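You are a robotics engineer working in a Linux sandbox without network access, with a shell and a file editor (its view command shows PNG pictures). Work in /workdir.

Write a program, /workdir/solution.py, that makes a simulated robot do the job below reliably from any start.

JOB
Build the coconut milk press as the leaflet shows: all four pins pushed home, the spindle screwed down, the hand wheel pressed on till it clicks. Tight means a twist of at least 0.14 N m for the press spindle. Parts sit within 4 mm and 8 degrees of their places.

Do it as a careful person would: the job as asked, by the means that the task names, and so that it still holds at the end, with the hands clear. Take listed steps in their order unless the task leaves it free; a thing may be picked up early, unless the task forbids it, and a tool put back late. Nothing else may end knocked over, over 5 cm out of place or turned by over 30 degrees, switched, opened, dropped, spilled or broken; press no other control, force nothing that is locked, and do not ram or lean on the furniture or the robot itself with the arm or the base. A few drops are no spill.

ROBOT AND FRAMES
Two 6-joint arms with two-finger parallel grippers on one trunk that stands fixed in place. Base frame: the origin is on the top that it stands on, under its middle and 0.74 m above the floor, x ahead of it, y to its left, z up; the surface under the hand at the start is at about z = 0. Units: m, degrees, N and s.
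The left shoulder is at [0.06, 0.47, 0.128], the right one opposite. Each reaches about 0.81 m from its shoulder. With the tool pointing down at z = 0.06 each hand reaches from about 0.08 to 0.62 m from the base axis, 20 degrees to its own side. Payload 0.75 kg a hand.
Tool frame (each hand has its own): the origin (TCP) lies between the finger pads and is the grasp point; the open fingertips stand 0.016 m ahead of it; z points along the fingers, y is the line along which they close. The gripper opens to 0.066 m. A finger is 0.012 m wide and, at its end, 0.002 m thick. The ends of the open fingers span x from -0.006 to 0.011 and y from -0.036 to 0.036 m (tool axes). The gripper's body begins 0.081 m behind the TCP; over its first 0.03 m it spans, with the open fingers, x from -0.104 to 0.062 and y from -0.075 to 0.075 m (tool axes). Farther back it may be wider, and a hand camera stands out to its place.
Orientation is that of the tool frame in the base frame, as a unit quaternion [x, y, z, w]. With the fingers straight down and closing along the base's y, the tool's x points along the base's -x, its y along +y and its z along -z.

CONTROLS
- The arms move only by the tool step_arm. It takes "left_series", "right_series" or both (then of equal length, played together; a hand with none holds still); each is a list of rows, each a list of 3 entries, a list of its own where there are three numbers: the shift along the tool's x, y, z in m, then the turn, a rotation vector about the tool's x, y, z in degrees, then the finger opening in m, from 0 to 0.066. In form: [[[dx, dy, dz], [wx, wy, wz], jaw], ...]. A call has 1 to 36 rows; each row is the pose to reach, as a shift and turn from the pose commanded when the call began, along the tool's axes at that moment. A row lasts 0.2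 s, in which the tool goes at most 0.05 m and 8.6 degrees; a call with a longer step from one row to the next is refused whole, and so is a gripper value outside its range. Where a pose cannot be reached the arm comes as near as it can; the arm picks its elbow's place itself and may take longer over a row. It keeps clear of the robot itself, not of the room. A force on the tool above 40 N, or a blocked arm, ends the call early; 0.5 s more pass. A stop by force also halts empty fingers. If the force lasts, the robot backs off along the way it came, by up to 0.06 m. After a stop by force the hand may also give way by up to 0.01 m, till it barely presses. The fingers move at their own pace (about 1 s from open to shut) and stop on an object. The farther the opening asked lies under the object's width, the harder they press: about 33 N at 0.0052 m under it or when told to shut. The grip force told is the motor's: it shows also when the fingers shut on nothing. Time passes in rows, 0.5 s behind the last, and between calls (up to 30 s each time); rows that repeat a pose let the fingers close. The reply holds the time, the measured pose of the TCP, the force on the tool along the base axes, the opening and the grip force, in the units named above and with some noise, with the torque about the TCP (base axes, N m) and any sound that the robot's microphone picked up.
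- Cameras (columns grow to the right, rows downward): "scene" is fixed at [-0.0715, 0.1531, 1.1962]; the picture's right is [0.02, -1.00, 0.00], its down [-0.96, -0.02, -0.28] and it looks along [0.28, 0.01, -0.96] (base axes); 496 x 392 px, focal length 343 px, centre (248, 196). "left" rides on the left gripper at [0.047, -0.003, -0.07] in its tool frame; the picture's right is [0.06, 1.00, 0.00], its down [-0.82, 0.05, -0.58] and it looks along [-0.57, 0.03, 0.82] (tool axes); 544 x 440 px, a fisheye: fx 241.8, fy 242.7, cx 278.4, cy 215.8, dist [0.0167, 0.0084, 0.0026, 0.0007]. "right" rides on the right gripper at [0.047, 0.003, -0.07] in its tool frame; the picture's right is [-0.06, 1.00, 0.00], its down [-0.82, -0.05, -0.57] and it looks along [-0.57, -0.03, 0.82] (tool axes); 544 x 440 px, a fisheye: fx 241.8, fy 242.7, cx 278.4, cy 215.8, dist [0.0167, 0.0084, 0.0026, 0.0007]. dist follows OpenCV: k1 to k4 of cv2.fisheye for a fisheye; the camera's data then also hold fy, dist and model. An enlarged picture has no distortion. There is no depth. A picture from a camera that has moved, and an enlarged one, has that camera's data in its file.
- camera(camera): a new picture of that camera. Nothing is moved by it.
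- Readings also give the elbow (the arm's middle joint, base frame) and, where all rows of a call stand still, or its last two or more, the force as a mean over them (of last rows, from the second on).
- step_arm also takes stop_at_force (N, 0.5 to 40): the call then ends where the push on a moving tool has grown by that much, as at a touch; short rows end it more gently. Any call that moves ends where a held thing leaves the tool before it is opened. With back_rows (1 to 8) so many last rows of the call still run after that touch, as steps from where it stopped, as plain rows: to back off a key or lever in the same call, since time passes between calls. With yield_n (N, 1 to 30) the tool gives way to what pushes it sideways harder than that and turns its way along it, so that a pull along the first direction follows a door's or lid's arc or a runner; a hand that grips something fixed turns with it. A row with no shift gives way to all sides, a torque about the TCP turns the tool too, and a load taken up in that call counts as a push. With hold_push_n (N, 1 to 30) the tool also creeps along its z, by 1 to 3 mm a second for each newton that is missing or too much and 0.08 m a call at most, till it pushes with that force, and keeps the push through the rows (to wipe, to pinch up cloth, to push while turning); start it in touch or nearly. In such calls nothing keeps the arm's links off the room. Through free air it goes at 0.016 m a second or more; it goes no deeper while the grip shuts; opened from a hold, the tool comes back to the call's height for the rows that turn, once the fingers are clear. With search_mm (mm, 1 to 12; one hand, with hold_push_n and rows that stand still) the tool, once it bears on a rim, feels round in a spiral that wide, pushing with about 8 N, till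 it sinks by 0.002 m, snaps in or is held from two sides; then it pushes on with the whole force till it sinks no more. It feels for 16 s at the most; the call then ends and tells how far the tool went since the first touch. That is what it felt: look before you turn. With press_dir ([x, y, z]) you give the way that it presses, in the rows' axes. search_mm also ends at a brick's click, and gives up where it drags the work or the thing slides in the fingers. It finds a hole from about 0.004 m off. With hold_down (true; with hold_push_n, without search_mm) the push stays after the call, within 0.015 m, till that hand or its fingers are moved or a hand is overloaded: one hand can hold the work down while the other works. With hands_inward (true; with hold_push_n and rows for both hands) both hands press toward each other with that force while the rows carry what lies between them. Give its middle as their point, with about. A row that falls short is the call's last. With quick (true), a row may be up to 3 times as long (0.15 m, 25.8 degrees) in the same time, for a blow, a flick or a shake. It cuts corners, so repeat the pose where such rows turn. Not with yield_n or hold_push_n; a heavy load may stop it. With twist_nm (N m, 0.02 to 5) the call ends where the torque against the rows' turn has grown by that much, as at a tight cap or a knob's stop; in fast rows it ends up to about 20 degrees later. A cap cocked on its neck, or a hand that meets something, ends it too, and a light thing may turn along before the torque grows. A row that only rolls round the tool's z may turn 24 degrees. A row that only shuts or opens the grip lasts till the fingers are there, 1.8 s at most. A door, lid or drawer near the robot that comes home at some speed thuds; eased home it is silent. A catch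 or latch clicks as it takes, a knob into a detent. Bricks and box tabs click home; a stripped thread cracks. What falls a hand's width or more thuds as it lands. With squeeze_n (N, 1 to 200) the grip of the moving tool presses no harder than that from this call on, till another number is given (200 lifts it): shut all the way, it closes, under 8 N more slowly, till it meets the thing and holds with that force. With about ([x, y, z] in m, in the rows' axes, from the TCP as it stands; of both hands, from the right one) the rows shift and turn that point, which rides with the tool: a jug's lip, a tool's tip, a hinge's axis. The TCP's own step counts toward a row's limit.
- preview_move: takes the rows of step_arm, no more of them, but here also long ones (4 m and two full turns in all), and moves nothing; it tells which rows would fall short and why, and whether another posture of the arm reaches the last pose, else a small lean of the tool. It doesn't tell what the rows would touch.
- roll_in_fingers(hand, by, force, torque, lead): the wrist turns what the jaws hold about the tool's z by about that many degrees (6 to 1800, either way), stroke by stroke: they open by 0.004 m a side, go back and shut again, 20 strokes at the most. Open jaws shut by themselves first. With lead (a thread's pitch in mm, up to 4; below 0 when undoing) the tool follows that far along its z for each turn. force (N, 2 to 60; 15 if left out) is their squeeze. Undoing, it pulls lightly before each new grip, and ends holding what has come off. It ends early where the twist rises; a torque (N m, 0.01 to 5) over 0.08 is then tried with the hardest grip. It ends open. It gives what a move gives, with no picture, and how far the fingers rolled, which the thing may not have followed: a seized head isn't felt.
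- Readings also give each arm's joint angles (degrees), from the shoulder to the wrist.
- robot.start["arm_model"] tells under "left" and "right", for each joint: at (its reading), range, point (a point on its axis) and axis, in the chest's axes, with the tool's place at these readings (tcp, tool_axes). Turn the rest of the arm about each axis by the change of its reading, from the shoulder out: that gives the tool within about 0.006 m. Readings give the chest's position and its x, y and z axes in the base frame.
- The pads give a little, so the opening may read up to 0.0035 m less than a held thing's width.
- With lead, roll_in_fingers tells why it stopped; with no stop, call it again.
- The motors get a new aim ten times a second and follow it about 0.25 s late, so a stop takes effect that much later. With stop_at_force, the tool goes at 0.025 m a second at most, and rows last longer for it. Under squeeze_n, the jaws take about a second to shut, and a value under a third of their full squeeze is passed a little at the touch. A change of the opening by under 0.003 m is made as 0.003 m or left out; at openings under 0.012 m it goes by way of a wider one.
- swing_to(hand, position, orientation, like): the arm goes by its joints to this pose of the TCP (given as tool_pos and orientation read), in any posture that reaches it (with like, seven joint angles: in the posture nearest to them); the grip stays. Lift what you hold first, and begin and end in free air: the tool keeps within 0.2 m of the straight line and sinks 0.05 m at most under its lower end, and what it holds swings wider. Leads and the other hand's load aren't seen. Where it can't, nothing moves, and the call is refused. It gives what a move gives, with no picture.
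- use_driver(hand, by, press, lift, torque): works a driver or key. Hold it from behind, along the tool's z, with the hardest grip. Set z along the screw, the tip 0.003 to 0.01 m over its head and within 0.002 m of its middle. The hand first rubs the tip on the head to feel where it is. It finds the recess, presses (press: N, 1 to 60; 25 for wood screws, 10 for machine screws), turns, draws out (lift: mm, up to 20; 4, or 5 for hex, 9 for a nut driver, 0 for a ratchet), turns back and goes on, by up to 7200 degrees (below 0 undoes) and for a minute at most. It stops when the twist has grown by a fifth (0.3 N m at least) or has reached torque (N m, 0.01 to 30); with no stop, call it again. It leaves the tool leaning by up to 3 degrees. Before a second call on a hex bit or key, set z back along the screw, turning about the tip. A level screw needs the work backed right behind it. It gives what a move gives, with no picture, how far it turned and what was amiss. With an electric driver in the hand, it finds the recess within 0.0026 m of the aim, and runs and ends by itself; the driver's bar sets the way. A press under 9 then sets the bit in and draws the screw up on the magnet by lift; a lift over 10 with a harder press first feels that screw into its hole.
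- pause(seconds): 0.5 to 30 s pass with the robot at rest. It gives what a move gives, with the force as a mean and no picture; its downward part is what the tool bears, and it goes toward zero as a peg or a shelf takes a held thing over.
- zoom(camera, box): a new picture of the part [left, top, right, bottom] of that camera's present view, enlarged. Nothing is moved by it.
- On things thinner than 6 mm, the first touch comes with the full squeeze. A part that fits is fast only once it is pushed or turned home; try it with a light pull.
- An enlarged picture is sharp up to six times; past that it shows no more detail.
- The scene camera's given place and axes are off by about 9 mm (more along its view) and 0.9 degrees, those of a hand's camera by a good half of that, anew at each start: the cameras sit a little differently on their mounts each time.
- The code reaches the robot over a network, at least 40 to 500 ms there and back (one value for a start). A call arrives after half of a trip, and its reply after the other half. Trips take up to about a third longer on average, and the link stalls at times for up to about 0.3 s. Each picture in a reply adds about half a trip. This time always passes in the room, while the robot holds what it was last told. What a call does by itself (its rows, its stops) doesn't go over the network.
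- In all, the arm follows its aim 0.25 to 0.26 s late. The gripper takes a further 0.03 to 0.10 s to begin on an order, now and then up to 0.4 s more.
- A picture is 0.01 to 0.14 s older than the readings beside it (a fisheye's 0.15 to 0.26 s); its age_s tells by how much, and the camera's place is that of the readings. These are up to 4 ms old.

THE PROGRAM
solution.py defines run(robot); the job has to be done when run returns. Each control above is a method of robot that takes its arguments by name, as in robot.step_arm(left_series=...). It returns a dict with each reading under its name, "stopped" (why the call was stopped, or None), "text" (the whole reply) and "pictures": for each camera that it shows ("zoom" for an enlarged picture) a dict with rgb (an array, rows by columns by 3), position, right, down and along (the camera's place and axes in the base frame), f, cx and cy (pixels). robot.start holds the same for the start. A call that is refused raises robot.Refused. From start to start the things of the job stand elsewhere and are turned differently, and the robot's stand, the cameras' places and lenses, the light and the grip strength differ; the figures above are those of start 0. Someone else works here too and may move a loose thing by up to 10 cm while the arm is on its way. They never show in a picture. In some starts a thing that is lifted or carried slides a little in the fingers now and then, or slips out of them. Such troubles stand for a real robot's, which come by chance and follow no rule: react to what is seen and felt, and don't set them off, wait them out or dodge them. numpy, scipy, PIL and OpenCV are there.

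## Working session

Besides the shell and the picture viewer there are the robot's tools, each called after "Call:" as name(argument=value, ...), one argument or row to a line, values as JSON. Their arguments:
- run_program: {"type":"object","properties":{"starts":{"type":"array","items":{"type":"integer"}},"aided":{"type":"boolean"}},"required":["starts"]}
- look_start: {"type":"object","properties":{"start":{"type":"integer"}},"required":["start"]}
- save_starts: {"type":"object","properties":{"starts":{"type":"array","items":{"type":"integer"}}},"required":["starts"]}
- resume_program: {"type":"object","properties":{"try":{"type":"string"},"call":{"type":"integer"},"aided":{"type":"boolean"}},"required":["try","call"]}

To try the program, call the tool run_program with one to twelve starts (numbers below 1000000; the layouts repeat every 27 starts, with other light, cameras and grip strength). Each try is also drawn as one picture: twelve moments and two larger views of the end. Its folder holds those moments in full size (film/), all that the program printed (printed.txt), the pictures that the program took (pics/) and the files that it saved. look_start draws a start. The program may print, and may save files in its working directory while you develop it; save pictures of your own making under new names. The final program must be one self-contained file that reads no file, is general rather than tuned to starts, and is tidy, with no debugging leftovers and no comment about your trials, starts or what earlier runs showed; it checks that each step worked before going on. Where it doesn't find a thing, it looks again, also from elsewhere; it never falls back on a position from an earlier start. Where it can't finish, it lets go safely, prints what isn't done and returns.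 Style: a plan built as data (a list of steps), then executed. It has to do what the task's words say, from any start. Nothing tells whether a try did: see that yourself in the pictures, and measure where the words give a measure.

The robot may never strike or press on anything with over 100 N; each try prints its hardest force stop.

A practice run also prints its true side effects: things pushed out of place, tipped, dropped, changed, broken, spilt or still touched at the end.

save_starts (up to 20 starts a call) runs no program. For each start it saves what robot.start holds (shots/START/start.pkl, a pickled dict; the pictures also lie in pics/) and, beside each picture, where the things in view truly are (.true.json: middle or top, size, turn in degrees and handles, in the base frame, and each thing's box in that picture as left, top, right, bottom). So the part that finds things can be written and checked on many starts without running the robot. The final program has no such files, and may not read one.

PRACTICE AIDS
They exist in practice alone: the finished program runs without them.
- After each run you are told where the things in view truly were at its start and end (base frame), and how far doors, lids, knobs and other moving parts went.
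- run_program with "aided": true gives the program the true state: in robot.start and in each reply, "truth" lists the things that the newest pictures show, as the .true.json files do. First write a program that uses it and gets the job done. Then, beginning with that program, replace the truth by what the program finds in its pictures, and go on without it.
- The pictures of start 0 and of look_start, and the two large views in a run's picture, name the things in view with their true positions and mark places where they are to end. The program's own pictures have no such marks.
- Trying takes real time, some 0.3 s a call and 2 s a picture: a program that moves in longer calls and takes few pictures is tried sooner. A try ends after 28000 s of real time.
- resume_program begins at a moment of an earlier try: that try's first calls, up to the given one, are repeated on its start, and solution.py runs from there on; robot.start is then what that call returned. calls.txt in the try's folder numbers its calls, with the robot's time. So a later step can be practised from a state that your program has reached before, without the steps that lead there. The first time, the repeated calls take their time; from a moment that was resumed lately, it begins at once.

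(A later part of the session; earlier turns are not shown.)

```bash
cd /workdir && cat src/d_vision.py src/i_find.py
```

```text
# ---------------------------------------------------------------- matching shapes to pictures

OPPONENT = np.array([[0.45, 0.45, 0.45], [0.95, -0.95, 0], [0.45, 0.45, -0.9]], np.float32)
DICE = np.random.default_rng(0)


class View:
    """An undistorted picture, with the arms' readings at its time."""

    def __init__(self, rgb, focal, centre, camera):
        self.rgb, self.focal, self.centre, self.camera = rgb, focal, np.asarray(centre, float), camera
        self.readings, self.widths = {}, {}
        self.size, self.half = np.array(rgb.shape[1::-1]), None
        smooth = cv2.GaussianBlur(rgb.astype(np.float32), (0, 0), 0.8)
        self.image = smooth @ OPPONENT.T

    def halved(self):
        if self.half is None:
            rgb = cv2.resize(self.rgb[:self.size[1] // 2 * 2, :self.size[0] // 2 * 2], None, fx=0.5, fy=0.5,
                             interpolation=cv2.INTER_AREA)
            self.half = View(rgb, self.focal / 2, (self.centre - 0.5) / 2, self.camera)
        return self.half

    def grain(self):
        """A slope of colour that plain surfaces rarely show in this picture."""
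        step = np.linalg.norm(self.image[::5, 2::3] - self.image[::5, :-2:3], axis=2) / 2
        return float(np.clip(4 * np.percentile(step, 40), 1.2, 4))

    def project(self, points):
        return points[..., :2] / np.maximum(points[..., 2:], 1e-3) * self.focal + self.centre

    def rays(self, pixels):
        return unit(np.c_[(pixels - self.centre) / self.focal, np.ones(len(pixels))])

    def holds(self, pixels, border=3):
        return ((pixels > border) & (pixels < self.size - 1 - border)).all(-1)

    def slopes(self, pixels, normals, reach):
        """The colour's slope across each edge, from -reach to reach pixels off it."""
        steps = np.arange(-reach - 1, reach + 2, dtype=np.float32)
        total = 0
        for side in (-2.0, -0.7, 0.7, 2.0):
            line = (pixels + side * normals[:, ::-1] * (-1, 1))[:, None] + normals[:, None] * steps[:, None]
            total = total + cv2.remap(self.image, line.astype(np.float32), None, cv2.INTER_LINEAR,
                                      borderMode=cv2.BORDER_REPLICATE)
        return (total[:, 2:] - total[:, :-2]) / 8


class Outline:
    """The edges of a shape that a camera should see, with the change of colour across each."""

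    def __init__(self, view, camera, shape, pose, others, spacing=4.0, hidden=ROBOT):
        self.view, self.seen = view, inv(camera) @ pose
        points, tangents = shape.edges(inv(self.seen)[:3, 3])
        local = carry(self.seen, points)
        pixels = view.project(local)
        way = view.project(local + 1e-5 * tangents @ self.seen[:3, :3].T) - pixels
        scale = view.focal / np.maximum(local[:, 2], 1e-3)
        keep = (local[:, 2] > 0.02) & view.holds(pixels) & (np.linalg.norm(way, axis=1) > 2e-6 * scale)
        i = np.flatnonzero(keep)
        eye, bodies = camera[:3, 3], [(shape, pose)] + list(others)
        depth = render(eye, unit(local[i]) @ camera[:3, :3].T, bodies, -0.25 * MM)[0]
        i = i[depth > np.linalg.norm(local[i], axis=1) - 0.2 * MM]
        slant = np.round(np.arctan2(way[i, 1], way[i, 0]) % np.pi * 4 / np.pi) % 4
        cells = np.c_[np.floor(pixels[i] / spacing), slant] @ (1, 4096, 4096 ** 2)
        i = i[np.unique(cells, return_index=True)[1]]
        normals = unit(way[i])[:, ::-1] * (-1, 1)
        off = normals * np.maximum(1.5, 0.5 * MM * scale[i])[:, None]
        rays = view.rays(np.vstack([pixels[i] - off, pixels[i] + off])) @ camera[:3, :3].T
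        depth, material, colour, light = render(eye, rays, bodies)
        covered = (material >= hidden) & (depth < np.tile(np.linalg.norm(local[i], axis=1), 2) + 3 * MM)
        material, colour, light = material.reshape(2, -1), colour.reshape(2, -1, 3), light.reshape(2, -1)
        keep = ~covered.reshape(2, -1).any(0) & (material != TABLE).any(0)
        self.points, self.pixels, self.normals = points[i][keep], pixels[i][keep], normals[keep]
        self.scale, self.material = scale[i][keep], material[:, keep]
        change = (colour[1] - colour[0])[keep] @ OPPONENT.T
        contrast = np.linalg.norm(change, axis=1)
        plain = (material[0] == material[1])[keep] & (light.min(0) > 0.7)[keep]
        self.trust = np.where(contrast > 22, np.where(plain, 0.35, 1.0), 0.0)
        self.change = unit(np.nan_to_num(change))
        self.weight = np.where(contrast > 22, np.where(plain, 0.7, 1.0), np.where(np.isnan(contrast), 0.6, 0.25))

    def jacobian(self):
        """Pixels across each edge for a small twist of the shape."""
        local = carry(self.seen, self.points)
        pull = np.c_[self.normals, -(self.normals * local[:, :2]).sum(1) / local[:, 2]] * self.scale[:, None]
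        pull = pull @ self.seen[:3, :3]
        return np.c_[pull, np.cross(self.points, pull)]

    def candidates(self, reach, most=5):
        """Offsets and merits of the picture's edges that could be each of these."""
        slope = self.view.slopes(self.pixels, self.normals, reach + 1)
        size = np.linalg.norm(slope, axis=2)
        agree = (slope * self.change[:, None]).sum(2) / (size + 1e-6)
        plain = self.view.grain()
        merit = size ** 2 / (size ** 2 + plain ** 2) * np.clip(0.85 + self.trust[:, None] * (1.1 * agree - 0.65), 0.05, 1)
        before, middle, after = size[:, :-2], size[:, 1:-1], size[:, 2:]
        merit = np.where((middle >= before) & (middle > after) & (middle > 0.5 * plain), merit[:, 1:-1], 0)
        offset = np.arange(-reach, reach + 1) + np.clip(0.5 * (before - after) / (before - 2 * middle + after - 1e-9), -1, 1)
        best = np.argsort(-merit, axis=1)[:, :most]
        return np.take_along_axis(offset, best, 1), np.take_along_axis(merit, best, 1)


class Evidence:
    """What a picture says about small moves z of an outline, in units of the prior's deviation."""

    def __init__(self, outline, root, reach, least=0.2 * MM):
        self.jacobian = outline.jacobian() @ root
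        self.offset, self.merit = outline.candidates(reach, 3 + reach // 5)
        self.weight = outline.weight
        self.width = np.maximum(0.7, least * outline.scale)

    def nearest(self, z, blur):
        miss = self.offset[None] - (z @ self.jacobian.T)[..., None]
        fit = self.merit * np.exp(-0.5 * (miss / (blur * self.width[:, None])) ** 2)
        best = fit.argmax(2)[..., None]
        return np.take_along_axis(miss, best, 2)[..., 0], np.take_along_axis(fit, best, 2)[..., 0]

    def quality(self, z, blur=1.0):
        return self.nearest(z, blur)[1] @ self.weight / self.weight.sum()

    def guesses(self, count):
        """Moves that each explain a few edges drawn at random."""
        rows = np.arange(count)
        z, cov = np.zeros((count, 6)), np.tile(np.eye(6), (count, 1, 1))
        odds = self.weight * self.merit[:, 0] + 1e-6
        for _ in range(9):
            drawn = DICE.choice(len(odds), (count, 5), p=odds / odds.sum())
            spread = np.einsum('hki,hij,hkj->hk', self.jacobian[drawn], cov, self.jacobian[drawn])
            pick = spread.argmax(1)
            i = drawn[rows, pick]
            variance = spread[rows, pick] + (1.5 * self.width[i]) ** 2
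            miss = self.offset[i] - (z * self.jacobian[i]).sum(1, keepdims=True)
            chance = self.merit[i] * np.exp(-0.25 * miss ** 2 / variance[:, None])
            k = (chance * DICE.exponential(size=chance.shape) ** 2).argmax(1)
            gain = np.einsum('hij,hj->hi', cov, self.jacobian[i]) / variance[:, None]
            gain *= chance[rows, k, None] > 0.03
            z += gain * miss[rows, k, None]
            cov -= gain[:, :, None] * gain[:, None] * variance[:, None, None]
        return z

    def polish(self, z, home, blurs):
        """Reweighted least squares from each move; also the information at the end."""
        for blur in blurs:
            miss, fit = self.nearest(z, blur)
            weight = fit * self.weight / (blur * self.width) ** 2 * 0.5
            information = np.einsum('hn,ni,nj->hij', weight, self.jacobian, self.jacobian, optimize=True)
            z = z + np.linalg.solve(information + np.eye(6), ((weight * miss) @ self.jacobian + home - z)[..., None])[..., 0]
        return z, information


class Match:
    def __init__(self, pose, information=np.zeros((6, 6)), quality=0.0, weight=0.0, surprise=0.0):
        self.pose, self.information = pose, information
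        self.quality, self.weight, self.surprise = quality, weight, surprise


def match(view, camera, shape, pose, cov, others=(), hidden=FINGER):
    """The pose near `pose` (covariance `cov`) at which the shape's edges fit the picture best."""
    root = np.linalg.cholesky(cov + 1e-14 * np.eye(6))
    whiten = np.linalg.inv(root)
    outline = Outline(view, camera, shape, pose, others, 5.0, hidden)
    if outline.weight.sum() < 12:
        return Match(pose)
    spread = np.percentile(np.linalg.norm(outline.jacobian() @ root, axis=1), 90)
    levels = [view]
    while spread > 14 and len(outline.pixels) > 110 and len(levels) < 4:
        levels.insert(0, levels[0].halved())
        outline, spread = Outline(levels[0], camera, shape, pose, others, 4.0, hidden), spread / 2
    evidence = Evidence(outline, root, int(np.clip(3 * spread + 2, 4, 45)))
    worth = 0.25 * min(outline.weight.sum(), 400)
    blur = float(np.clip(spread / 6, 1.3, 2.5))
    z = np.vstack([np.zeros(6), evidence.guesses(int(np.clip(40 * spread, 60, 400)))])
    z = z[np.argsort((z * z).sum(1) / 2 - worth * evidence.quality(z, 1.5 * blur))[:24]]
    z = evidence.polish(z, 0, (2 * blur, 1.5 * blur, blur, blur))[0]
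    cost = (z * z).sum(1) / 2 - worth * evidence.quality(z, blur)
    starts = []
    for k in np.argsort(cost):
        distinct = all(np.percentile(np.abs(evidence.jacobian @ (z[k] - s)), 85) > 2.5 for s in starts)
        if distinct and len(starts) < 3 and cost[k] < cost.min() + 0.12 * worth:
            starts.append(z[k])
    results = [Match(pose)]
    for start in starts:
        found = pose @ twist(root @ start)
        for level, reach in [(level, 6) for level in levels] + [(view, 3)]:
            blurs = (3, 2.5, 2, 1.5, 1.2) if reach > 3 else (1.5, 1.2, 1, 1)
            outline = Outline(level, camera, shape, found, others, 4.0, hidden)
            if outline.weight.sum() < 12:
                break
            evidence = Evidence(outline, root, reach)
            step, information = evidence.polish(np.zeros((1, 6)), whiten @ untwist(inv(found) @ pose), blurs)
            found = found @ twist(root @ step[0])
        else:
            results.append(Match(found, whiten.T @ information[0] @ whiten, float(evidence.quality(step)[0]),
                                 float(outline.weight.sum()), norm(whiten @ untwist(inv(pose) @ found))))
    return max(results, key=lambda m: worth * m.quality - m.surprise ** 2 / 2)


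# ---------------------------------------------------------------- finding things anywhere on the bench

NEAR_CORNER, FAR_CORNER = np.array([-0.02, -0.56]), np.array([0.74, 0.8])


def bench_grid(step):
    x, y = np.meshgrid(*[np.arange(a, b, step) for a, b in zip(NEAR_CORNER, FAR_CORNER)], indexing='ij')
    return np.stack([x, y, 0 * x], -1)


def hue(rgb):
    return np.log((rgb[..., ::2] + 6) / (rgb[..., 1:2] + 6))


def tints(rgb):
    """How well each pixel's colour suits each material, with the bench's colour taken as the white balance."""
    smooth = cv2.GaussianBlur(rgb.astype(np.float32), (0, 0), 1.0)
    hues, known = hue(smooth), hue(COLOURS).astype(np.float32)
    usual, level = known[TABLE], COLOURS[TABLE].mean()
    for reach in (0.22, 0.12):
        alike = np.linalg.norm(hues[::4, ::4] - usual, axis=2) < reach
        if alike.any():
            usual, level = np.median(hues[::4, ::4][alike], axis=0), np.median(smooth[::4, ::4][alike])
    hues, brightness = hues - usual + known[TABLE], smooth.mean(2) / level
    widths = 0.13 + 0.22 * np.linalg.norm(known, axis=1)
    widths[[TABLE, STEEL]] = 0.13, 0.22
    fits = np.dstack([np.exp(-0.5 * ((hues - known[k]) ** 2).sum(2) / widths[k] ** 2) for k in range(FINGER)])
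    fits[..., WHITE] *= brightness > 1.1
    fits[..., BLACK] *= brightness < 1.1
    return fits


class Stencil:
    """A resting shape's outline from one direction, and the materials beside it, as points round the shape."""

    made = {}

    def __init__(self, shape, rest, height, bearing, detail):
        camera = frame(None, carry(rest, shape.middle)) @ turn(EZ, bearing) @ turn(EY, -90 - height) @ shift(z=-1.0)
        view = View(np.zeros((2, 2, 3), np.uint8), 1 / detail, (200, 200), None)
        view.size, self.bearing = np.array([400, 400]), bearing
        outline = Outline(view, camera, shape, rest, [], 3.0)
        points, across = carry(rest, outline.points), outline.normals @ camera[:3, :2].T
        i = evenly(outline.weight, 72)
        self.points, self.tangents = points[i], np.cross(across[i], camera[:3, 2])
        self.change, self.trust = outline.change[i] * outline.trust[i, None], outline.trust[i]
        spots = np.vstack([points + side * 2.2 * detail * across for side in (-1, 1)])
        stuff = render(camera[:3, 3], unit(spots - camera[:3, 3]), [(shape, rest)])[1]
        i = np.r_[evenly((stuff != TABLE) * np.where(stuff == STEEL, 0.1, 1), 16), evenly(stuff == TABLE, 16)]
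        self.spots, self.stuff = spots[i], stuff[i]

    @classmethod
    def facing(cls, kind, rest, yaw, sight, detail):
        """The stencil for a line of sight, and the turn that lays it on the bench."""
        period, bearing = kind.period(rest), heading(sight) - yaw
        key = (kind.name, id(rest), 8 * round((90 - angle(sight, EZ)) / 8), 15 * round(bearing / 15) % period, round(np.log2(detail)))
        if key not in cls.made:
            cls.made[key] = cls(kind.shape, rest, *key[2:4], detail)
        return cls.made[key], hinge(True, yaw + period * round((bearing - key[3]) / period))


def evenly(weights, count):
    """Indices spread evenly over weighted items."""
    return np.searchsorted(np.cumsum(weights) / np.sum(weights), (np.arange(count) * 0.618 + 0.3) % 1)


class Finder:
    """Searches one picture for resting things, leaving out what known bodies cover."""

    def __init__(self, view, camera, cov, bodies):
        self.view, self.camera, self.cov, self.bodies, self.scaled = view, camera, cov, [], {}
        self.tints, self.covered = tints(view.rgb), (view.rgb.max(2) == 0).astype(np.uint8)
        self.bare, self.index = self.tints[..., TABLE] > 0.5, np.arange(self.covered.size, dtype=np.int32).reshape(self.covered.shape)
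        for body in bodies:
            self.cover(*body)

    def pixels(self, points):
        return self.view.project(carry(inv(self.camera), points))

    def silhouette(self, shape, pose, mask):
        for piece in shape.pieces:
            local = carry(inv(self.camera) @ pose, np.vstack([piece.low, piece.high]))
            if local[:, 2].max() > 0.02:
                cv2.fillConvexPoly(mask, cv2.convexHull(np.clip(self.view.project(local), -3e4, 3e4).astype(np.int32)), 1)
        return mask

    def cover(self, shape, pose):
        self.bodies.append((shape, pose))
        self.silhouette(shape, pose, self.covered)

    def features(self, scale):
        """For each pixel of a smaller picture: the colour's slopes, the edge's slant, and whether it is open to view."""
        if scale not in self.scaled:
            small = cv2.resize(self.view.rgb, None, fx=scale, fy=scale, interpolation=cv2.INTER_AREA)
            image = cv2.GaussianBlur(small.astype(np.float32), (0, 0), 0.7) @ OPPONENT.T
            slopes = np.concatenate([cv2.Sobel(image, -1, *order, scale=0.125) for order in ((1, 0), (0, 1))], 2)
            slopes /= np.sqrt((slopes ** 2).sum(2, keepdims=True) + 25)
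            u, v = slopes[..., :3], slopes[..., 3:]
            self.scaled[scale] = np.dstack([slopes, (u * u - v * v).sum(2), 2 * (u * v).sum(2), np.ones_like(u[..., 0])])
        features = self.scaled[scale]
        hidden = cv2.resize(cv2.dilate(self.covered, np.ones((5, 5))), features.shape[1::-1], interpolation=cv2.INTER_NEAREST)
        features = features * (1 - hidden[..., None])
        features[[0, -1]], features[:, [0, -1]] = 0, 0
        return features

    def read(self, image, scale, points):
        pixels = (self.view.project(points) + 0.5) * scale
        u, v = np.moveaxis(np.clip(pixels, 0, np.array(image.shape[1::-1]) - 1).astype(int), -1, 0)
        return image[v, u]

    def scores(self, features, scale, stencil, spin, places):
        """The places, of some neighbouring ones, where the stencil's colours fit, and how well it fits there."""
        seen, moves = inv(self.camera) @ spin, places @ self.camera[:3, :3]
        spots = moves[:, None] + carry(seen, stencil.spots)
        index = self.read(self.index, 1, spots)
        tint = np.where(self.covered.ravel()[index], 0.5, self.tints.reshape(-1, FINGER)[index, stencil.stuff])
        tint = np.minimum(tint[:, :16].mean(1) / 0.7, 1) * np.minimum(0.2 + tint[:, 16:].mean(1) / 0.7, 1)
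        hopeful = np.flatnonzero(tint > 0.4)
        if not len(hopeful):
            return []
        points = carry(seen, stencil.points)
        middle = points + moves.mean(0)
        way = unit(self.view.project(middle + 1e-5 * stencil.tangents @ seen[:3, :3].T) - self.view.project(middle))
        nx, ny, plain = -way[:, 1:], way[:, :1], 1 - 0.6 * stencil.trust[:, None]
        weights = np.c_[stencil.change * nx * 0.6, stencil.change * ny * 0.6, plain * (nx ** 2 - ny ** 2), plain * 2 * nx * ny]
        there = self.read(features, scale, moves[hopeful, None] + points)
        score = np.einsum('hnk,nk->h', there[..., :8], weights) / np.maximum(there[..., 8].sum(1), 0.7 * len(points)) * tint[hopeful]
        return [(score[i], tint[hopeful[i]], places[hopeful[i]]) for i in np.argsort(-score)[:6] if score[i] > 0.15]

    def guesses(self, kind, rest, count):
        """The best-fitting poses of a kind of thing that rests in one way."""
        eye, size = self.camera[:3, 3], kind.shape.radius
        detail = eye[2] / max(-self.camera[2, 2], 0.7) / self.view.focal
        scale = 2.0 ** min(np.round(2 * np.log2(detail / np.clip(size / 28, 1.5 * MM, 6 * MM))) / 2, 0)
        features, detail = self.features(scale), detail / scale
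        places = bench_grid(1.6 * detail).reshape(-1, 3)
        pixels = self.pixels(places + carry(rest, kind.shape.middle))
        inside = self.view.holds(pixels)
        busy = cv2.blur((~self.bare & (self.covered == 0)).astype(np.float32), (int(1.4 * size / detail / scale),) * 2)
        places = places[inside][busy[tuple(pixels[inside].astype(int).T[::-1])] > 0.1]
        cells = np.floor(places[:, :2] / (0.15 * eye[2] + 0.02)) @ (1, 100)
        found = []
        for group in [places[cells == cell] for cell in np.unique(cells)]:
            span = min(kind.period(rest), kind.span)
            for yaw in np.linspace(-span / 2, span / 2, int(np.ceil(span / np.degrees(3 * detail / size))), endpoint=False):
                stencil, spin = Stencil.facing(kind, rest, yaw, eye - group.mean(0), detail)
                found += [guess + (yaw,) for guess in self.scores(features, scale, stencil, spin, group)]
        poses, obstacles = [], Obstacles(self.bodies, floor=-1.0)
        for score, tint, place, yaw in sorted(found, key=lambda guess: -guess[0])[:600]:
            pose = frame(None, place) @ turn(EZ, yaw) @ rest
            if len(poses) < count and not any(kind.alike(pose, other[2]) for other in poses):
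                poses += [(score, tint, pose)] * bool(obstacles.room(pose, kind.skin) > -0.012)
        return poses, detail

    def apart(self, shape, pose):
        """How much of what lies just round a thing's outline is bare bench or known."""
        mask = self.silhouette(shape, pose, np.zeros_like(self.covered))
        away = cv2.distanceTransform(1 - mask, cv2.DIST_L2, 3) * norm(pose[:3, 3] - self.camera[:3, 3]) / self.view.focal
        ring = (away > 0.003) & (away < 0.008)
        return float((self.bare | (self.covered > 0))[ring].mean()) if ring.any() else 0.0

    def find(self, kind):
        """The resting poses in which such a thing may be seen here, each after its merit."""
        finds = []
        for rest in kind.rests:
            guesses, detail = self.guesses(kind, rest, 3 + len(kind.names))
            for score, tint, pose in guesses:
                if score > 0.55 * guesses[0][0]:
                    link = adjoint(inv(pose) @ self.camera)
                    prior = kind.resting_doubt(pose, 1.5 * detail / MM, np.degrees(2.5 * detail / kind.shape.radius))
                    prior += link @ self.cov @ link.T + doubt(0.7, 0.3)
                    found = match(self.view, self.camera, kind.shape, pose, prior, self.bodies)
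                    merit = found.quality * tint * self.apart(kind.shape, found.pose) + score / 3
                    log('      find', kind.name, 'm%.2f q%.2f s%.2f t%.2f' % (merit, found.quality, score, tint), found.pose[:3, 3] / MM) if merit > 0.33 else 0  # dev
                    if found.quality >= kind.sure and merit > 0.42:
                        finds.append((merit, kind.laid(found.pose, rest)))
        return finds

    def tint(self, points, material):
        return float(self.read(self.tints, 1, carry(inv(self.camera), points))[..., material].mean())

    def within(self, mask, points, margin):
        """Which points appear inside the mask by this many metres."""
        depth = cv2.distanceTransform(np.pad(mask[1:-1, 1:-1], 1).astype(np.uint8), cv2.DIST_L2, 3)
        local = carry(inv(self.camera), points)
        return self.read(depth, 1, local) * local[..., 2] > margin * self.view.focal

    def clutter(self):
        """The squares of the bench on which something unknown appears, and the most that can stand on each."""
        strange = self.within(~self.bare, SQUARES, 0.003) & self.within(self.covered == 0, SQUARES, 0.008)
        levels = np.arange(0, TALLEST, SQUARE)
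        bare = self.within(self.bare & (self.covered == 0), SQUARES[:, :, None] + np.outer(levels, EZ), 0.007)
        return strange, np.where(bare.any(2), levels[bare.argmax(2)], TALLEST)
```

```bash
cd /workdir && cat src/j_bench.py src/k_scout.py
```

```text
# ---------------------------------------------------------------- the bench and what is on it

MATCH_NOISE = doubt(0.15, 0.05)
FIXED_DOUBT = doubt(np.array([20, 20, 0.3]), np.array([0.03, 0.03, 2]))
UNSURVEYED = np.where(SQUARES[..., 0] > 0.52, TALLEST, 0.19)


class Bench:
    """Knows where the things and the arms are, looks at them, and moves the arms between them."""

    def __init__(self, robot):
        self.belief = Belief()
        for hand in SIDE:
            self.belief.doubt_arm(hand)
        self.link = Link(robot, self.belief)
        self.arms = {hand: Arm(self.link, hand) for hand in SIDE}
        self.eyes = Eyes(self.link)
        self.things, self.imagined, self.clutter = {}, {}, Clutter(UNSURVEYED)

    def pose(self, name):
        return self.imagined[name] if name in self.imagined else self.belief.pose(name)

    @contextlib.contextmanager
    def imagining(self, poses):
        """Lets things stand elsewhere for a while, to plan ahead."""
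        self.imagined = poses
        try:
            yield
        finally:
            self.imagined = {}

    def note(self, name, kind, pose, cov):
        self.things[name] = kind
        self.belief.put(name, pose, cov)

    def forget(self, name):
        self.things.pop(name, None)

    def held(self, hand):
        return [name for name in self.things if self.belief.parent[name] == hand]

    def corners(self, name):
        return carry(self.pose(name), self.things[name].shape.corners)

    def bodies(self, but=()):
        return [(kind.shape, self.pose(name)) for name, kind in self.things.items() if name not in but]

    def arm_bodies(self, hand, width):
        frames = self.pose((hand, 'mount')) @ chain(hand, self.belief.wrist(hand)[0])
        return [(jaws(width), self.pose(hand)), (PALM, frames[6]), (FOREARM, frames[2]), (UPPER_ARM, frames[1])]

    def robot_bodies(self, view):
        bodies = [(TRUNK, np.eye(4))] + [(FOOT, frame(None, shoulder(hand) * (1, 1, 0))) for hand in SIDE]
        for hand in SIDE:
            bodies += self.arm_bodies(hand, view.widths[hand])[:1 if hand == view.camera else 4]
        return bodies

    def obstacles(self, hand, but=(), other_arm=True):
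        bodies = self.bodies(list(but) + self.held(hand)) + [(TRUNK_BERTH, np.eye(4))]
        if other_arm:
            bodies += self.arm_bodies(OTHER[hand], OPEN)
        bodies += [(FOOT_BERTH, frame(None, shoulder(h) * (1, 1, 0))) for h in SIDE]
        return Obstacles(bodies, self.clutter, mount=self.pose((hand, 'mount')), errors=self.belief.value[hand, 'offset'])

    def balls(self, hand):
        """The hand and what it holds."""
        held = [np.c_[carry(self.belief.value[name], self.things[name].skin[:, :3]), self.things[name].skin[:, 3]]
                for name in self.held(hand)]
        return np.vstack([hand_balls(max(self.arms[hand].jaw, self.arms[hand].width))] + held)

    # ---- looking

    def observe(self, view, name, jolt=None):
        """Matches a thing in a picture, takes that in and tells its quality, 0 for no match.

        `jolt` is the covariance of a move that the thing may have made.
        """
        camera = view.camera, 'camera'
        if name in SIDE:
            shape, others, hidden, least = jaws(view.widths[name]), [], ROBOT, 0.5
        else:
            shape, least = self.things[name].shape, self.things[name].least
            others, hidden = self.bodies([name]) + self.robot_bodies(view), FINGER
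        prior = self.belief.spread(name, camera) + MATCH_NOISE
        found, jolted = match(view, self.pose(camera), shape, self.pose(name), prior, others, hidden), False
        if jolt is not None:
            other = match(view, self.pose(camera), shape, self.pose(name), prior + jolt, others, hidden)
            if other.quality > found.quality + 0.04 or found.surprise > 4.5:
                found, jolted = other, True
        good = found.quality >= least and found.surprise < 6.5
        seen(self, view, name, shape, others, hidden, found, good, jolted)  # dev
        if good:
            self.belief.loosen(name, jolt if jolted else 0)
            self.belief.take(name, camera, found, MATCH_NOISE)
        return found.quality * good

    def picture(self, camera, name, margin=0.006):
        spread = self.belief.spread(name, (camera, 'camera'))
        return self.eyes.look(camera, self.corners(name), margin + 2.5 * np.sqrt(np.trace(spread[:3, :3])))

    def inspect(self, camera, name, jolt=None):
        view = self.picture(camera, name, 0.006 if jolt is None else 0.01)
        return 0.0 if view is None else self.observe(view, name, jolt)

    def pursue(self, camera, name, poses, jolt, least):
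        """Looks for a thing round each of these poses; takes in the best match if it has at least this quality."""
        shape = self.things[name].shape
        view = self.eyes.look(camera, carry_all(poses, shape.corners).reshape(-1, 3), 0.006)
        if view is None:
            return 0.0
        others = self.bodies([name]) + self.robot_bodies(view)
        found = max((match(view, self.eyes.pose(camera), shape, pose, jolt + MATCH_NOISE, others) for pose in poses),
                    key=lambda found: found.quality)
        log('PURSUE', name, 'q%.2f' % found.quality, six(inv(self.pose(name)) @ found.pose))  # dev
        if found.quality < least:
            return 0.0
        self.belief.value[name] = inv(self.pose(self.belief.parent[name])) @ found.pose
        self.belief.loosen(name, jolt / 10)
        return self.observe(view, name)

    def shown(self, name, eye, others):
        """Points on the thing, and which of them no other body hides from the eye."""
        points = carry(self.pose(name), self.things[name].skin[:, :3])
        return points, render(eye, unit(points - eye), others)[0] > np.linalg.norm(points - eye, axis=1) - 2 * MM

    def in_view(self, view, name):
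        """How much of the thing a picture should show."""
        camera = self.eyes.pose(view.camera)
        points, free = self.shown(name, camera[:3, 3], self.bodies([name]) + self.robot_bodies(view))
        return (free & view.holds(view.project(carry(inv(camera), points)))).mean()

    # ---- going about

    def go(self, hand, goal):
        """Takes the arm to a posture by a way that keeps clear of everything."""
        arm = self.arms[hand]
        arm.regain()
        if leeway(goal) < -5:
            raise Trouble('the %s arm cannot reach that far' % hand)
        for margin in (0.022, 0.012):
            way = find_way(hand, arm.q, goal, self.obstacles(hand), self.balls(hand), margin)
            if way is not None:
                log('go', hand, len(way), goal.round(), margin)  # dev
                return arm.travel(way)
        raise Trouble('the %s arm finds no clear way' % hand)

    def spread(self, hand, tool, jaw):
        """The empty hand's opening at a pose: wide, which frees its camera's view, where there is room; else `jaw`."""
        q = self.arms[hand].solve(tool)
        roomy = leeway(q) > -5 and self.obstacles(hand, other_arm=False).arm_room(hand, q[None], hand_balls(OPEN))[0] > 4 * MM
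        return OPEN if roomy else jaw

    def park(self, hand, yaw=90):
        """Holds the hand high beside the work, turned outward by `yaw`."""
        q = posture(hand, frame(None, shoulder(hand) * (1, 1, 0)) @ turn(EZ, -yaw * SIDE[hand]) @ shift(0.24, 0, 0.33) @ DOWN)
        if np.abs(self.arms[hand].q - q).max() > 6:
            self.go(hand, q)

    def visit(self, name):
        """Takes a hand to where its camera has a fresh, open view of the thing; tells which."""
        options = []
        for hand, arm in self.arms.items():
            postures, cost = self.viewpoints(hand, self.corners(name).mean(0), 0.17, 0.3)
            for i in np.argsort(cost)[:40]:
                eye = (tool_at(hand, postures[i]) @ self.belief.value[hand, 'camera'])[:3, 3]
                stale = np.exp(-norm(eye - self.eyes.pose(hand)[:3, 3]) / 0.08)
                options.append((0.5 * cost[i] - 6 * self.shown(name, eye, self.bodies([name]))[1].mean() + 3 * stale
                                + 2 * joint_length(hand, arm.q, postures[i]), hand, postures[i]))
        if not options:
            raise Trouble('no hand can look at the %s' % name)
        _, hand, q = min(options, key=lambda option: option[0])
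        self.park(OTHER[hand])
        self.go(hand, q)
        return hand

    def viewpoints(self, hand, point, nearest, farthest, count=1500):
        """Postures with room round them from which the hand's camera sees the point clear of the fingers."""
        yaw = heading(point - shoulder(hand))
        turns = (hinge(True, yaw + DICE.uniform(-60, 60, count)) @ hinge(False, -DICE.uniform(-15, 60, count)) @ DOWN
                 @ hinge(True, DICE.normal(0, 70, count)))
        cameras = turns @ self.belief.value[hand, 'camera']
        sight = unit(cameras[:, :3, 2] - DICE.uniform(0.25, 0.5, (count, 1)) * cameras[:, :3, 1])
        turns[:, :3, 3] = point - DICE.uniform(nearest, farthest, (count, 1)) * sight - cameras[:, :3, 3]
        cost = awkwardness(hand, turns, self.obstacles(hand, other_arm=False), self.balls(hand), 0.025)
        keep = np.isfinite(cost) & (sight[:, 2] < -0.5)
        return self.arms[hand].solve(turns[keep]), cost[keep]

    # ---- learning the arms' and cameras' errors

    def calibrate(self):
        """Each hand looks at its fingers and, from several postures, at the base."""
        views = [(self.picture('scene', 'base'), 'base')]
        self.observe(*views[0])
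        for hand in SIDE:
            tips = carry(self.pose(hand), [(0, y, z) for y in (-0.045, 0.045) for z in (-0.015, 0.02)])
            views.append((self.eyes.look(hand, tips, 0.01), hand))
            self.observe(*views[-1])
            postures, cost = self.viewpoints(hand, carry(self.pose('base'), BASE.middle), 0.27, 0.42)
            postures = postures[np.argsort(cost)[:max(len(cost) * 2 // 3, 12)]]
            used, good = [], 0
            while good < 6:
                if len(used) >= min(len(postures), 12):
                    raise Trouble('the %s hand does not see the base well' % hand)
                apart = np.linalg.norm((postures[:, None] - np.array(used + [postures[0]])) * (2, 2, 2, 1, 1, 0.5), axis=2)
                used.append(postures[apart.min(1).argmax()])
                self.go(hand, used[-1])
                view = self.picture(hand, 'base')
                if view is not None and self.observe(view, 'base'):
                    views.append((view, 'base'))
                    good += 1
            self.park(hand)
        for hand in SIDE:
            self.belief.doubt_arm(hand)
        for camera in self.eyes.given:
            self.eyes.doubt_camera(camera)
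        base = self.pose('base')
        self.belief.put('base', shift(*base[:2, 3]) @ turn(EZ, heading(base[:3, 0])), FIXED_DOUBT)
        for view, name in views:
            for hand in SIDE:
                self.belief.read(hand, view.readings[hand])
            self.observe(view, name)
        self.link.note(self.link.reply)


# ---------------------------------------------------------------- keeping track of the things

WORK_AREA = np.vstack([bench_grid(0.03).reshape(-1, 3) + height * EZ for height in (0, 0.12)])
OUTLOOKS = {'left': [(0.22, 0.56, 0), (0.52, 0.56, 0), (0.55, 0.25, 0), (0.17, 0.22, 0)],
            'right': [(0.3, -0.42, 0), (0.42, -0.15, 0), (0.18, -0.05, 0)]}
FIXED = ('base', 'leaflet')


class Scout:
    """Finds the things on the bench, and finds them again when they have moved."""

    def __init__(self, bench):
        self.bench, self.settled, self.mistaken = bench, set(FIXED), []
        self.wanted = [name for kind in KINDS.values() for name in kind.names]
        self.strange = (SQUARES[..., 0] > 0.2) & (np.abs(SQUARES[..., 1] - 0.13) > 0.6)
        self.tops = np.full(SQUARES.shape[:2], TALLEST)

    def missing(self):
        return [name for name in self.wanted if name not in self.bench.things]

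    def loose(self):
        return [name for name in self.bench.things if name not in self.settled]

    def finder(self, view):
        bench, camera = self.bench, (view.camera, 'camera')
        return Finder(view, bench.pose(camera), bench.belief.spread(camera), bench.bodies() + bench.robot_bodies(view))

    # ---- pictures of the whole bench

    def overview(self, yaw=90, detail=1.1 * MM):
        for hand in SIDE:
            self.bench.park(hand, yaw)
        return self.bench.eyes.panorama(WORK_AREA, detail)

    def outlook(self, hand, spot):
        self.bench.park(OTHER[hand])
        postures, cost = self.bench.viewpoints(hand, np.array(spot), 0.34, 0.48)
        if not len(cost):
            return None
        self.bench.go(hand, postures[cost.argmin()])
        return self.bench.eyes.look(hand, np.array([spot]), 0.25)

    def views(self):
        """The scene camera's picture, the hands' pictures, and the scene again with the arms elsewhere."""
        yield self.overview()
        for hand, spots in OUTLOOKS.items():
            yield from filter(None, (self.outlook(hand, spot) for spot in spots))
        yield self.overview(35)
        yield self.overview(125)

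    # ---- finding

    def check(self, view):
        """Forgets the loose things that the picture doesn't show where they were."""
        bench = self.bench
        for name in self.loose():
            jolt = bench.things[name].resting_doubt(bench.pose(name), 5, 6)
            if bench.in_view(view, name) > 0.65 and not (bench.observe(view, name, jolt) or bench.inspect(view.camera, name, jolt)):
                log('GONE', name)  # dev
                bench.forget(name)

    def candidates(self, finder, kind):
        """Poses that things of this kind may have, the likeliest first."""
        if kind.name == 'pin' and 'rest' in self.bench.things:
            for pose in self.bench.pose('rest') @ PIN_SLOTS:
                if finder.tint(carry(pose, np.outer([7, 10, 13], EZ) * MM) + 4 * MM * EZ, RED) > 0.25:
                    yield pose
        finds = [(merit - 0.2 * self.doubts(kind, pose), pose) for merit, pose in finder.find(kind)]
        yield from (pose for _, pose in sorted(finds, key=lambda find: -find[0]))

    def doubts(self, kind, pose):
        """How much speaks against a find: earlier mistakes there, and a place among the other things far to the side."""
        aside = abs(carry(pose, kind.shape.middle)[1] - self.bench.pose('base')[1, 3])
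        return sum(other is kind and kind.alike(pose, wrong) for other, wrong in self.mistaken) + (aside > 0.51)

    def distrust(self, name):
        self.mistaken.append((self.bench.things[name], self.bench.pose(name)))
        self.bench.forget(name)

    def search(self, finder, kind):
        """Notes those of the kind's missing things that a closer picture confirms."""
        bench, names = self.bench, [name for name in self.missing() if name in kind.names]
        for pose in self.candidates(finder, kind) if names else ():
            known = any(other is kind and kind.alike(pose, bench.pose(name)) for name, other in bench.things.items())
            if not known and Obstacles(bench.bodies(['rest']), floor=-1.0).room(pose, kind.skin) > -0.005:
                bench.note(names[0], kind, pose, kind.resting_doubt(pose, 4, 3))
                if not bench.inspect(finder.view.camera, names[0]):
                    bench.forget(names[0])
                    continue
                log('FOUND', names[0], six(bench.pose(names[0])))  # dev
                finder.cover(kind.shape, bench.pose(names.pop(0)))
                if not names:
                    return

    def survey(self, least=1):
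        """Looks from one place after another, at least so many, till nothing is missing."""
        finders = []
        for view in self.views():
            self.check(view)
            finders.append(self.finder(view))
            for kind in KINDS.values():
                self.search(finders[-1], kind)
            finders[-1].scaled.clear()
            if len(finders) >= least and not self.missing():
                break
        self.wanted = [name for name in self.wanted if name in self.bench.things or KINDS[name.split()[0]].grasps is not None]
        self.chart(finders, least > 1)

    def review(self):
        """Makes sure that the loose things still lie where they did."""
        if self.loose():
            self.check(self.bench.eyes.panorama(np.vstack([self.bench.corners(name) for name in self.loose()])))
        if self.missing():
            self.survey()

    # ---- the unknown things and the wall

    def chart(self, finders, first):
        for finder in finders:
            for body in self.bench.bodies():
                finder.cover(*body)
            strange, tops = finder.clutter()
            self.strange, self.tops = self.strange | (strange & first), np.minimum(self.tops, tops)
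        self.strange &= SQUARES[..., 0] > 0.02
        for name in self.bench.things:
            skin = carry(self.bench.pose(name), self.bench.things[name].skin[:, :3])
            self.strange &= cKDTree(skin[:, :2]).query(SQUARES[..., :2])[0] > 0.014
        self.bench.clutter = self.walled(self.strange * self.tops, self.tops)
        charted(self, finders)  # dev

    def walled(self, heights, tops):
        """The clutter of these heights, with a wall behind the last bare row of the bench."""
        last = max(np.flatnonzero((tops == 0).sum(1) > 10), default=len(tops))
        return Clutter(np.where(np.arange(len(tops))[:, None] > last + 2, 1.0, heights))

    def begin(self):
        """Finds the base, learns the robot's errors from it, and surveys the bench."""
        bench = self.bench
        for yaw in (90, 35, 125):
            finder = self.finder(self.overview(yaw, 2.2 * MM))
            for _, pose in sorted(finder.find(KINDS['base']), key=lambda find: -find[0])[:1]:
                bench.clutter = self.walled(UNSURVEYED, finder.clutter()[1])
                bench.things.clear()
                bench.note('base', KINDS['base'], pose, FIXED_DOUBT)
                bench.calibrate()
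                return self.survey(1 + sum(map(len, OUTLOOKS.values())))
        raise Trouble('the base is not to be seen')
```

```bash
cd /workdir && sed -n 1,330p src/l_fit.py
```

```text
# ---------------------------------------------------------------- choosing how to move a part

def moved(pose, vector):
    return frame(None, vector) @ pose


def push(way, newtons):
    return np.r_[way * newtons, 0, 0, 0]


class Seat:
    """A place for a part: `pose` in the frame of `host`; lengths in mm.

    The hand takes the part `depth` far in along `way`, with `play` to either side and its point `lead` first.
    It lets go `short` of the place, and the rest of the way is pressed or screwed, to within `slack`.
    A `sliding` host can be pushed about, and is centred on the base along with the part.
    As long as the part is in place, so are its host and the kinds of part that it `secures`.
    """

    def __init__(self, host, pose, depth, play, way=-EZ, lead=0.0, short=0.0, slack=3.0, force=4.0, sliding=False, secures=()):
        self.host, self.offset, self.heading, self.force, self.sliding = host, pose, np.array(way), force, sliding
        self.secures = {host, *secures}
        self.depth, self.play, self.lead, self.short, self.slack = np.array([depth, play, lead, short, slack]) * MM

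    def way(self, bench):
        return bench.pose(self.host)[:3, :3] @ self.heading

    def home(self, bench):
        return bench.pose(self.host) @ self.offset

    def pose(self, bench):
        return moved(self.home(bench), -self.short * self.way(bench))


class Hop:
    """One move of a part: the hand takes it by `grasp` and leaves it in the seat, turned by `like`."""

    def __init__(self, name, hand, grasp, seat, like, cost):
        self.name, self.hand, self.grasp, self.seat, self.like, self.cost = name, hand, grasp, seat, like, cost


def cheapest(hops):
    log('hops', [(h.name, h.hand[0], h.seat.host, round(float(h.cost), 1), round(angle(h.grasp[:3, 2], -EZ))) for h in hops if np.isfinite(h.cost)])  # dev
    return min((hop for hop in hops if np.isfinite(hop.cost)), key=lambda hop: hop.cost, default=None)


def standoffs(kind, grasps):
    """How far behind each grasp the hand has to be to be clear of the part."""
    backs = np.array([0.035, 0.05, 0.065, 0.08, 0.1])
    poses = grasps[:, None] @ np.array([shift(z=-back) for back in backs])
    room = Obstacles([(kind.shape, np.eye(4))], floor=-1.0).room(poses, hand_balls(kind.jaw))
    return backs[np.minimum((room < 0.012).sum(1), len(backs) - 1)]


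class Planner:
    """Chooses hands, grasps and, where one grasp won't do, a spot on the bench to take a new one."""

    def __init__(self, bench):
        self.bench, self.shunned = bench, []

    def costs(self, hand, tools, obstacles, balls, least=1.5 * MM):
        """The awkwardness of tool poses, more so for those that have given trouble."""
        cost = awkwardness(hand, tools, obstacles, balls, least)
        for other, tool in self.shunned:
            near = np.linalg.norm(tools[..., :3, 3] - tool[:3, 3], axis=-1) < 0.02
            cost += 2.0 * (other == hand) * near * ((tools[..., :3, :3] * tool[:3, :3]).sum((-1, -2)) > 2.8)
        return cost

    def grasp_costs(self, hand, name, poses, grasps, rise):
        """The cost of each grasp (columns) of the part at each of the poses (rows)."""
        kind = self.bench.things[name]
        obstacles, balls = self.bench.obstacles(hand, [name], False), hand_balls(kind.jaw)
        tools = poses[:, None] @ grasps
        cost = self.costs(hand, tools, obstacles, balls)
        i, j = np.nonzero(np.isfinite(cost))
        if len(i):
            behind = tools[i, j].copy()
            behind[:, :3, 3] -= behind[:, :3, 2] * standoffs(kind, grasps)[j, None]
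            for there in (behind, (behind + tools[i, j]) / 2, moved(tools[i, j], rise)):
                cost[i, j] += 0.2 * awkwardness(hand, there, obstacles, balls)
        return cost

    def starts(self, name, out=0.045 * EZ):
        """Each hand's cost of each grasp of the part where it lies."""
        kind, pose = self.bench.things[name], self.bench.pose(name)
        poses = (pose @ kind.levelling(pose))[None]
        return {hand: self.grasp_costs(hand, name, poses, kind.grasps, out)[0] + kind.strain() for hand in SIDE}

    def ease(self, name, imagined):
        """The cost of the part's best grasp if other things stood at these poses."""
        with self.bench.imagining(imagined):
            return min(map(np.min, self.starts(name).values()))

    def free_spots(self, name, berth=0.015, rest=None):
        """Resting poses of the part on free parts of the bench, with a berth round them if there are such."""
        kind, obstacles = self.bench.things[name], self.bench.obstacles('left', [name], False)
        obstacles.floor = -1.0
        if rest is None:
            rest = min(kind.rests, key=lambda rest: abs(abs(rest[2, 2]) - abs(self.bench.pose(name)[2, 2])))
        yaws = [0] if kind.period(rest) == 1 else range(0, 360, 45)
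        poses = np.array([shift(x, y) @ turn(EZ, yaw) @ rest for x in np.arange(0.1, 0.56, 0.03)
                          for y in np.arange(-0.25, 0.6, 0.03) for yaw in yaws])
        room = obstacles.room(poses, kind.skin)
        poses, room = poses[room > 0.015], room[room > 0.015]
        middle = np.abs(poses[:, 1, 3] - (self.bench.pose(name)[1, 3] + 0.1) / 4) + 0.5 * np.abs(poses[:, 0, 3] - 0.25)
        order = np.argsort(middle + (room < berth) + DICE.uniform(0, 0.15, len(poses)))
        return poses[order[:int(np.clip((room > berth).sum(), 20, 90))]]

    def direct(self, name, seat, starts):
        """Each hand's best hop straight into the seat, and its cost of each grasp there."""
        kind, bench = self.bench.things[name], self.bench
        likes, spin = seat.pose(bench) @ kind.turns, kind.levelling(bench.pose(name))
        ends, hops = {}, []
        for hand in SIDE:
            into = self.grasp_costs(hand, name, likes[:1] if kind.round else likes, kind.grasps,
                                    -seat.way(bench) * (seat.depth + 0.025))
            into = 1.5 * (into[0, np.array(kind.turned)] if kind.round else into)
            total, ends[hand] = starts[hand] + into, into.min(0) + kind.strain()
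            like, grasp = np.unravel_index(total.argmin(), total.shape)
            hops.append(Hop(name, hand, spin @ kind.grasps[grasp], seat, kind.turns[like] @ inv(spin), total[like, grasp]))
        return hops, ends

    def relayed(self, name, starts, ends, imagined=None):
        """Each hand's best hop to a free spot, from where a second one leads on: now, or when things stand as imagined."""
        kind, spots = self.bench.things[name], self.free_spots(name, 0.015 if imagined is None else 0.05)
        spin, hops = kind.levelling(self.bench.pose(name)), []
        if not len(spots):
            return []

        def at_spots(hand, costs):
            useful = [i for i in np.argsort(costs)[:120] if np.isfinite(costs[i])] or [0]
            return self.grasp_costs(hand, name, spots, kind.grasps[useful], 0.04 * EZ) + costs[useful], useful

        with self.bench.imagining(imagined or {}):
            onward = np.min([at_spots(hand, ends[hand])[0].min(1) for hand in SIDE], axis=0)
        for hand in SIDE:
            total, useful = at_spots(hand, starts[hand])
            total += onward[:, None] + 3.0
            spot, grasp = np.unravel_index(total.argmin(), total.shape)
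            hops.append(Hop(name, hand, spin @ kind.grasps[useful[grasp]], Seat(None, spots[spot], 3, 4), inv(spin),
                            total[spot, grasp]))
        return hops

    def next_hop(self, outs, seat):
        """The first move of the easiest way of one of these parts, each with its way out, into the seat."""
        starts = {name: self.starts(name, out) for name, out in outs.items()}
        options = {name: self.direct(name, seat, starts[name]) for name in outs}
        hops = [hop for option in options.values() for hop in option[0]]
        if min(hop.cost for hop in hops) > 5.0:
            for name in sorted(outs, key=lambda name: min(map(np.min, starts[name].values())))[:2]:
                hops += self.relayed(name, starts[name], options[name][1])
        return cheapest(hops)

    def rescue(self, jobs, lying):
        """A hop that takes one of the lying parts out of a place where the growing press would hem it in."""
        imagined = {}
        for kind, seat in jobs:
            names = [name for name in kind.names if name in lying and name not in imagined]
            if names and seat.host in self.bench.things:
                name = names[0]
                later = self.ease(name, imagined)
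                if later > 5.0 and later > self.ease(name, {}) + 5.0:
                    starts = self.starts(name)
                    with self.bench.imagining(imagined):
                        ends = self.direct(name, seat, starts)[1]
                    hop = cheapest(self.relayed(name, starts, ends, imagined))
                    if hop:
                        log('RESCUE', name, later)  # dev
                        return hop
                with self.bench.imagining(imagined):
                    imagined[name] = seat.home(self.bench)
        return None

    def clearing(self, names, lying):
        """A hop that moves aside a lying part which keeps the hands from one of these."""
        hard = min(self.ease(name, {}) for name in names)
        for cost, other in sorted((min(self.ease(name, {other: shift(z=1.0)}) for name in names), other) for other in lying
                                  if other not in names):
            kind = self.bench.things[other]
            ends = dict.fromkeys(SIDE, kind.strain())
            hop = cost < hard - 5.0 and cheapest(self.relayed(other, self.starts(other), ends, {}))
            if hop:
                log('CLEARING', other)  # dev
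                return hop
        return None

    def way_down(self, name, hand):
        """The hop that leaves a part, as it is held, on a free spot: in a resting pose, or else as it hangs."""
        kind, grasp = self.bench.things[name], inv(self.bench.belief.value[name])
        for rest in (None, lying(kind.shape, frame(self.bench.pose(name)[:3, :3]))):
            spots = self.free_spots(name, 0.05, rest)
            cost = self.grasp_costs(hand, name, spots, kind.turns @ grasp, 0.04 * EZ)
            if np.isfinite(cost).any():
                spot, like = np.unravel_index(cost.argmin(), cost.shape)
                return Hop(name, hand, grasp, Seat(None, spots[spot], 3, 4), kind.turns[like], cost[spot, like])
        raise Trouble('there is no spot to put the %s down' % name)


# ---------------------------------------------------------------- taking a part and putting it in its place

SEARCH = [((0, 0), 0), ((0, 0), 1), ((0, 0), 0.5), ((0.8, 0), 0.5), ((-0.4, 0.7), 0.5), ((-0.4, -0.7), 0.5),
          ((-1.2, 0), 0), ((0.6, 1), 0), ((0.6, -1), 0)]


def own_doubt(kind, millimetres, degrees):
    """A doubt in the part's own axes that leaves a round part's turn about its axis alone."""
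    return doubt(millimetres, np.array([degrees, degrees, 0.01 if kind.round else degrees]))


class Fitter:
    """Brings parts into their seats, checks them there, and clears up after trouble."""

    def __init__(self, robot):
        self.bench = Bench(robot)
        self.belief, self.scout, self.planner = self.bench.belief, Scout(self.bench), Planner(self.bench)
        self.left_in, self.filled = {}, {}
        self.retreats, self.venture, self.shaken = {}, None, False

    # ---- taking

    def way_out(self, name):
        """The shift that frees a part from where it lies."""
        seat = self.left_in.get(name)
        if seat is None or self.offset(name, seat)[0] > 0.02:
            return 0.045 * EZ
        return -seat.way(self.bench) * max(seat.depth + seat.short - self.offset(name, seat)[1] + 0.02, 0.02)

    def sight(self, hop, millimetres):
        """Looks at the part from the hand; tells where to grip it, or forgets it if it isn't there."""
        bench, name, kind = self.bench, hop.name, self.bench.things[hop.name]
        jolt = kind.resting_doubt(bench.pose(name), millimetres, millimetres)
        quality = bench.inspect(hop.hand, name, jolt) or bench.inspect(hop.hand, name, 4 * jolt)
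        if quality < 0.55 and kind.lookalike is not None:
            poses = (bench.pose(name) @ kind.lookalike)[None]
            if bench.pursue(hop.hand, name, poses, jolt + doubt(1.5, 0.3), max(quality, kind.least) + 0.08):
                raise Trouble('the %s is turned otherwise than it seemed' % name)
        if not quality:
            self.scout.distrust(name)
            raise Trouble('the %s is not where it was' % name)
        return self.reachable(hop, bench.pose(name) @ hop.grasp)

    def reachable(self, hop, tool):
        bench = self.bench
        obstacles, balls = bench.obstacles(hop.hand, [hop.name], False), hand_balls(bench.things[hop.name].jaw)
        q = bench.arms[hop.hand].solve(tool)
        if leeway(q) < -5 or obstacles.arm_room(hop.hand, q[None], balls)[0] < -2.5 * MM:
            raise Trouble('the hand has no room with the %s as it is now' % hop.name)
        return tool

    def pick(self, hop):
        bench, name, hand = self.bench, hop.name, hop.hand
        arm, kind, out = bench.arms[hand], bench.things[name], self.way_out(name)
        back = shift(z=-standoffs(kind, hop.grasp[None])[0])
        grasp = bench.pose(name) @ hop.grasp
        self.venture = hand, grasp
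        bench.park(OTHER[hand])
        arm.jaw = bench.spread(hand, grasp @ back, kind.jaw)
        bench.go(hand, arm.solve(grasp @ back))
        grasp = self.sight(hop, 8)
        arm.jaw, self.retreats[hand] = kind.jaw, (grasp @ back, kind.jaw)
        arm.line(grasp @ back)
        arm.line(grasp @ shift(z=-0.024))
        grasp = self.sight(hop, 3)
        arm.settle(grasp @ shift(z=-0.022), PAD, 1.0 * MM, 3)
        arm.line(grasp, 0.008)
        arm.settle(grasp, PAD, 0.8 * MM, 3)
        log('at grasp', six(inv(grasp) @ arm.pose))  # dev
        arm.grip(0.0)
        log('gripped', arm.width, bench.link.reply[hand + '_grasp_force'])  # dev
        if not self.grips(name, hand):
            self.belief.loosen(name, kind.resting_doubt(bench.pose(name), 5, 5))
            raise Trouble('the hand missed the %s' % name)
        self.belief.hang(name, hand)
        self.left_in.pop(name, None)
        self.retreats[hand] = moved(arm.pose, out), kind.jaw
        arm.line(moved(arm.pose, out), 0.01)
        del self.retreats[hand]
        self.check_hold(hop, 1.2, 2.5)
        log('in hand', six(hop.grasp @ self.belief.value[name]), arm.width)  # dev

    def grips(self, name, hand):
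        kind = self.bench.things[name]
        return max(0.3 * kind.narrowest, kind.narrowest - 0.006) < self.bench.arms[hand].width < kind.widest + 0.006

    def slide(self, name, millimetres, degrees):
        """The covariance of a held part's shift between the pads and its turn about them."""
        link = adjoint(inv(self.belief.value[name]) @ frame(None, PAD))
        link[5] *= not self.bench.things[name].round
        return link @ doubt(millimetres * np.array([1, 0.6, 1]), degrees) @ link.T

    def look_in_hand(self, name, hand, millimetres, degrees):
        """Follows the part as it shifts, sinks or swings in the fingers; tells whether it was seen."""
        bench, least = self.bench, self.bench.things[name].least
        self.belief.loosen(name, self.slide(name, millimetres, degrees))
        if not self.grips(name, hand):
            raise Trouble('the %s is not in the hand' % name)
        quality = bench.inspect(hand, name, self.slide(name, 4, 5))
        if quality < least + 0.15:
            pose, pads = bench.pose(name), bench.pose(hand) @ frame(None, PAD)
            poses = [moved(pose, -depth * MM * EZ) for depth in (0, 15, 30, 45)]
            poses += [pads @ turn(EY, swung) @ inv(pads) @ pose for swung in (-40, -20, 20, 40)]
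            quality += bench.pursue(hand, name, np.array(poses), self.slide(name, 7, 10), max(least, quality) + 0.06)
        return quality > 0

    def check_hold(self, hop, millimetres, degrees):
        """Makes sure that the part is still held about as it was taken."""
        if not self.look_in_hand(hop.name, hop.hand, millimetres, degrees):
            raise Trouble('the %s is not to be seen in the hand' % hop.name)
        off = hop.grasp @ self.belief.value[hop.name]
        if norm(carry(off, PAD) - PAD) > 0.015 or gap(off, np.eye(4))[1] > 18:
            raise Trouble('the %s has slid in the fingers' % hop.name)

    # ---- putting

    def seated_tool(self, hop):
        """The tool's pose when the part, as it is held now, is in its seat."""
        kind, held = self.bench.things[hop.name], self.belief.value[hop.name]
        goal = hop.seat.pose(self.bench) @ hop.like
        if kind.round:
            goal = kind.nearest(goal, goal @ hop.grasp @ held)
        return goal @ inv(held)

    def lead(self, hop):
        """The point of the part that enters first, in the tool frame."""
        return carry(self.belief.value[hop.name], inv(hop.like)[:3] @ np.r_[0, 0, hop.seat.lead, 1])

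    def depth_left(self, hop):
        lead = self.lead(hop)
```

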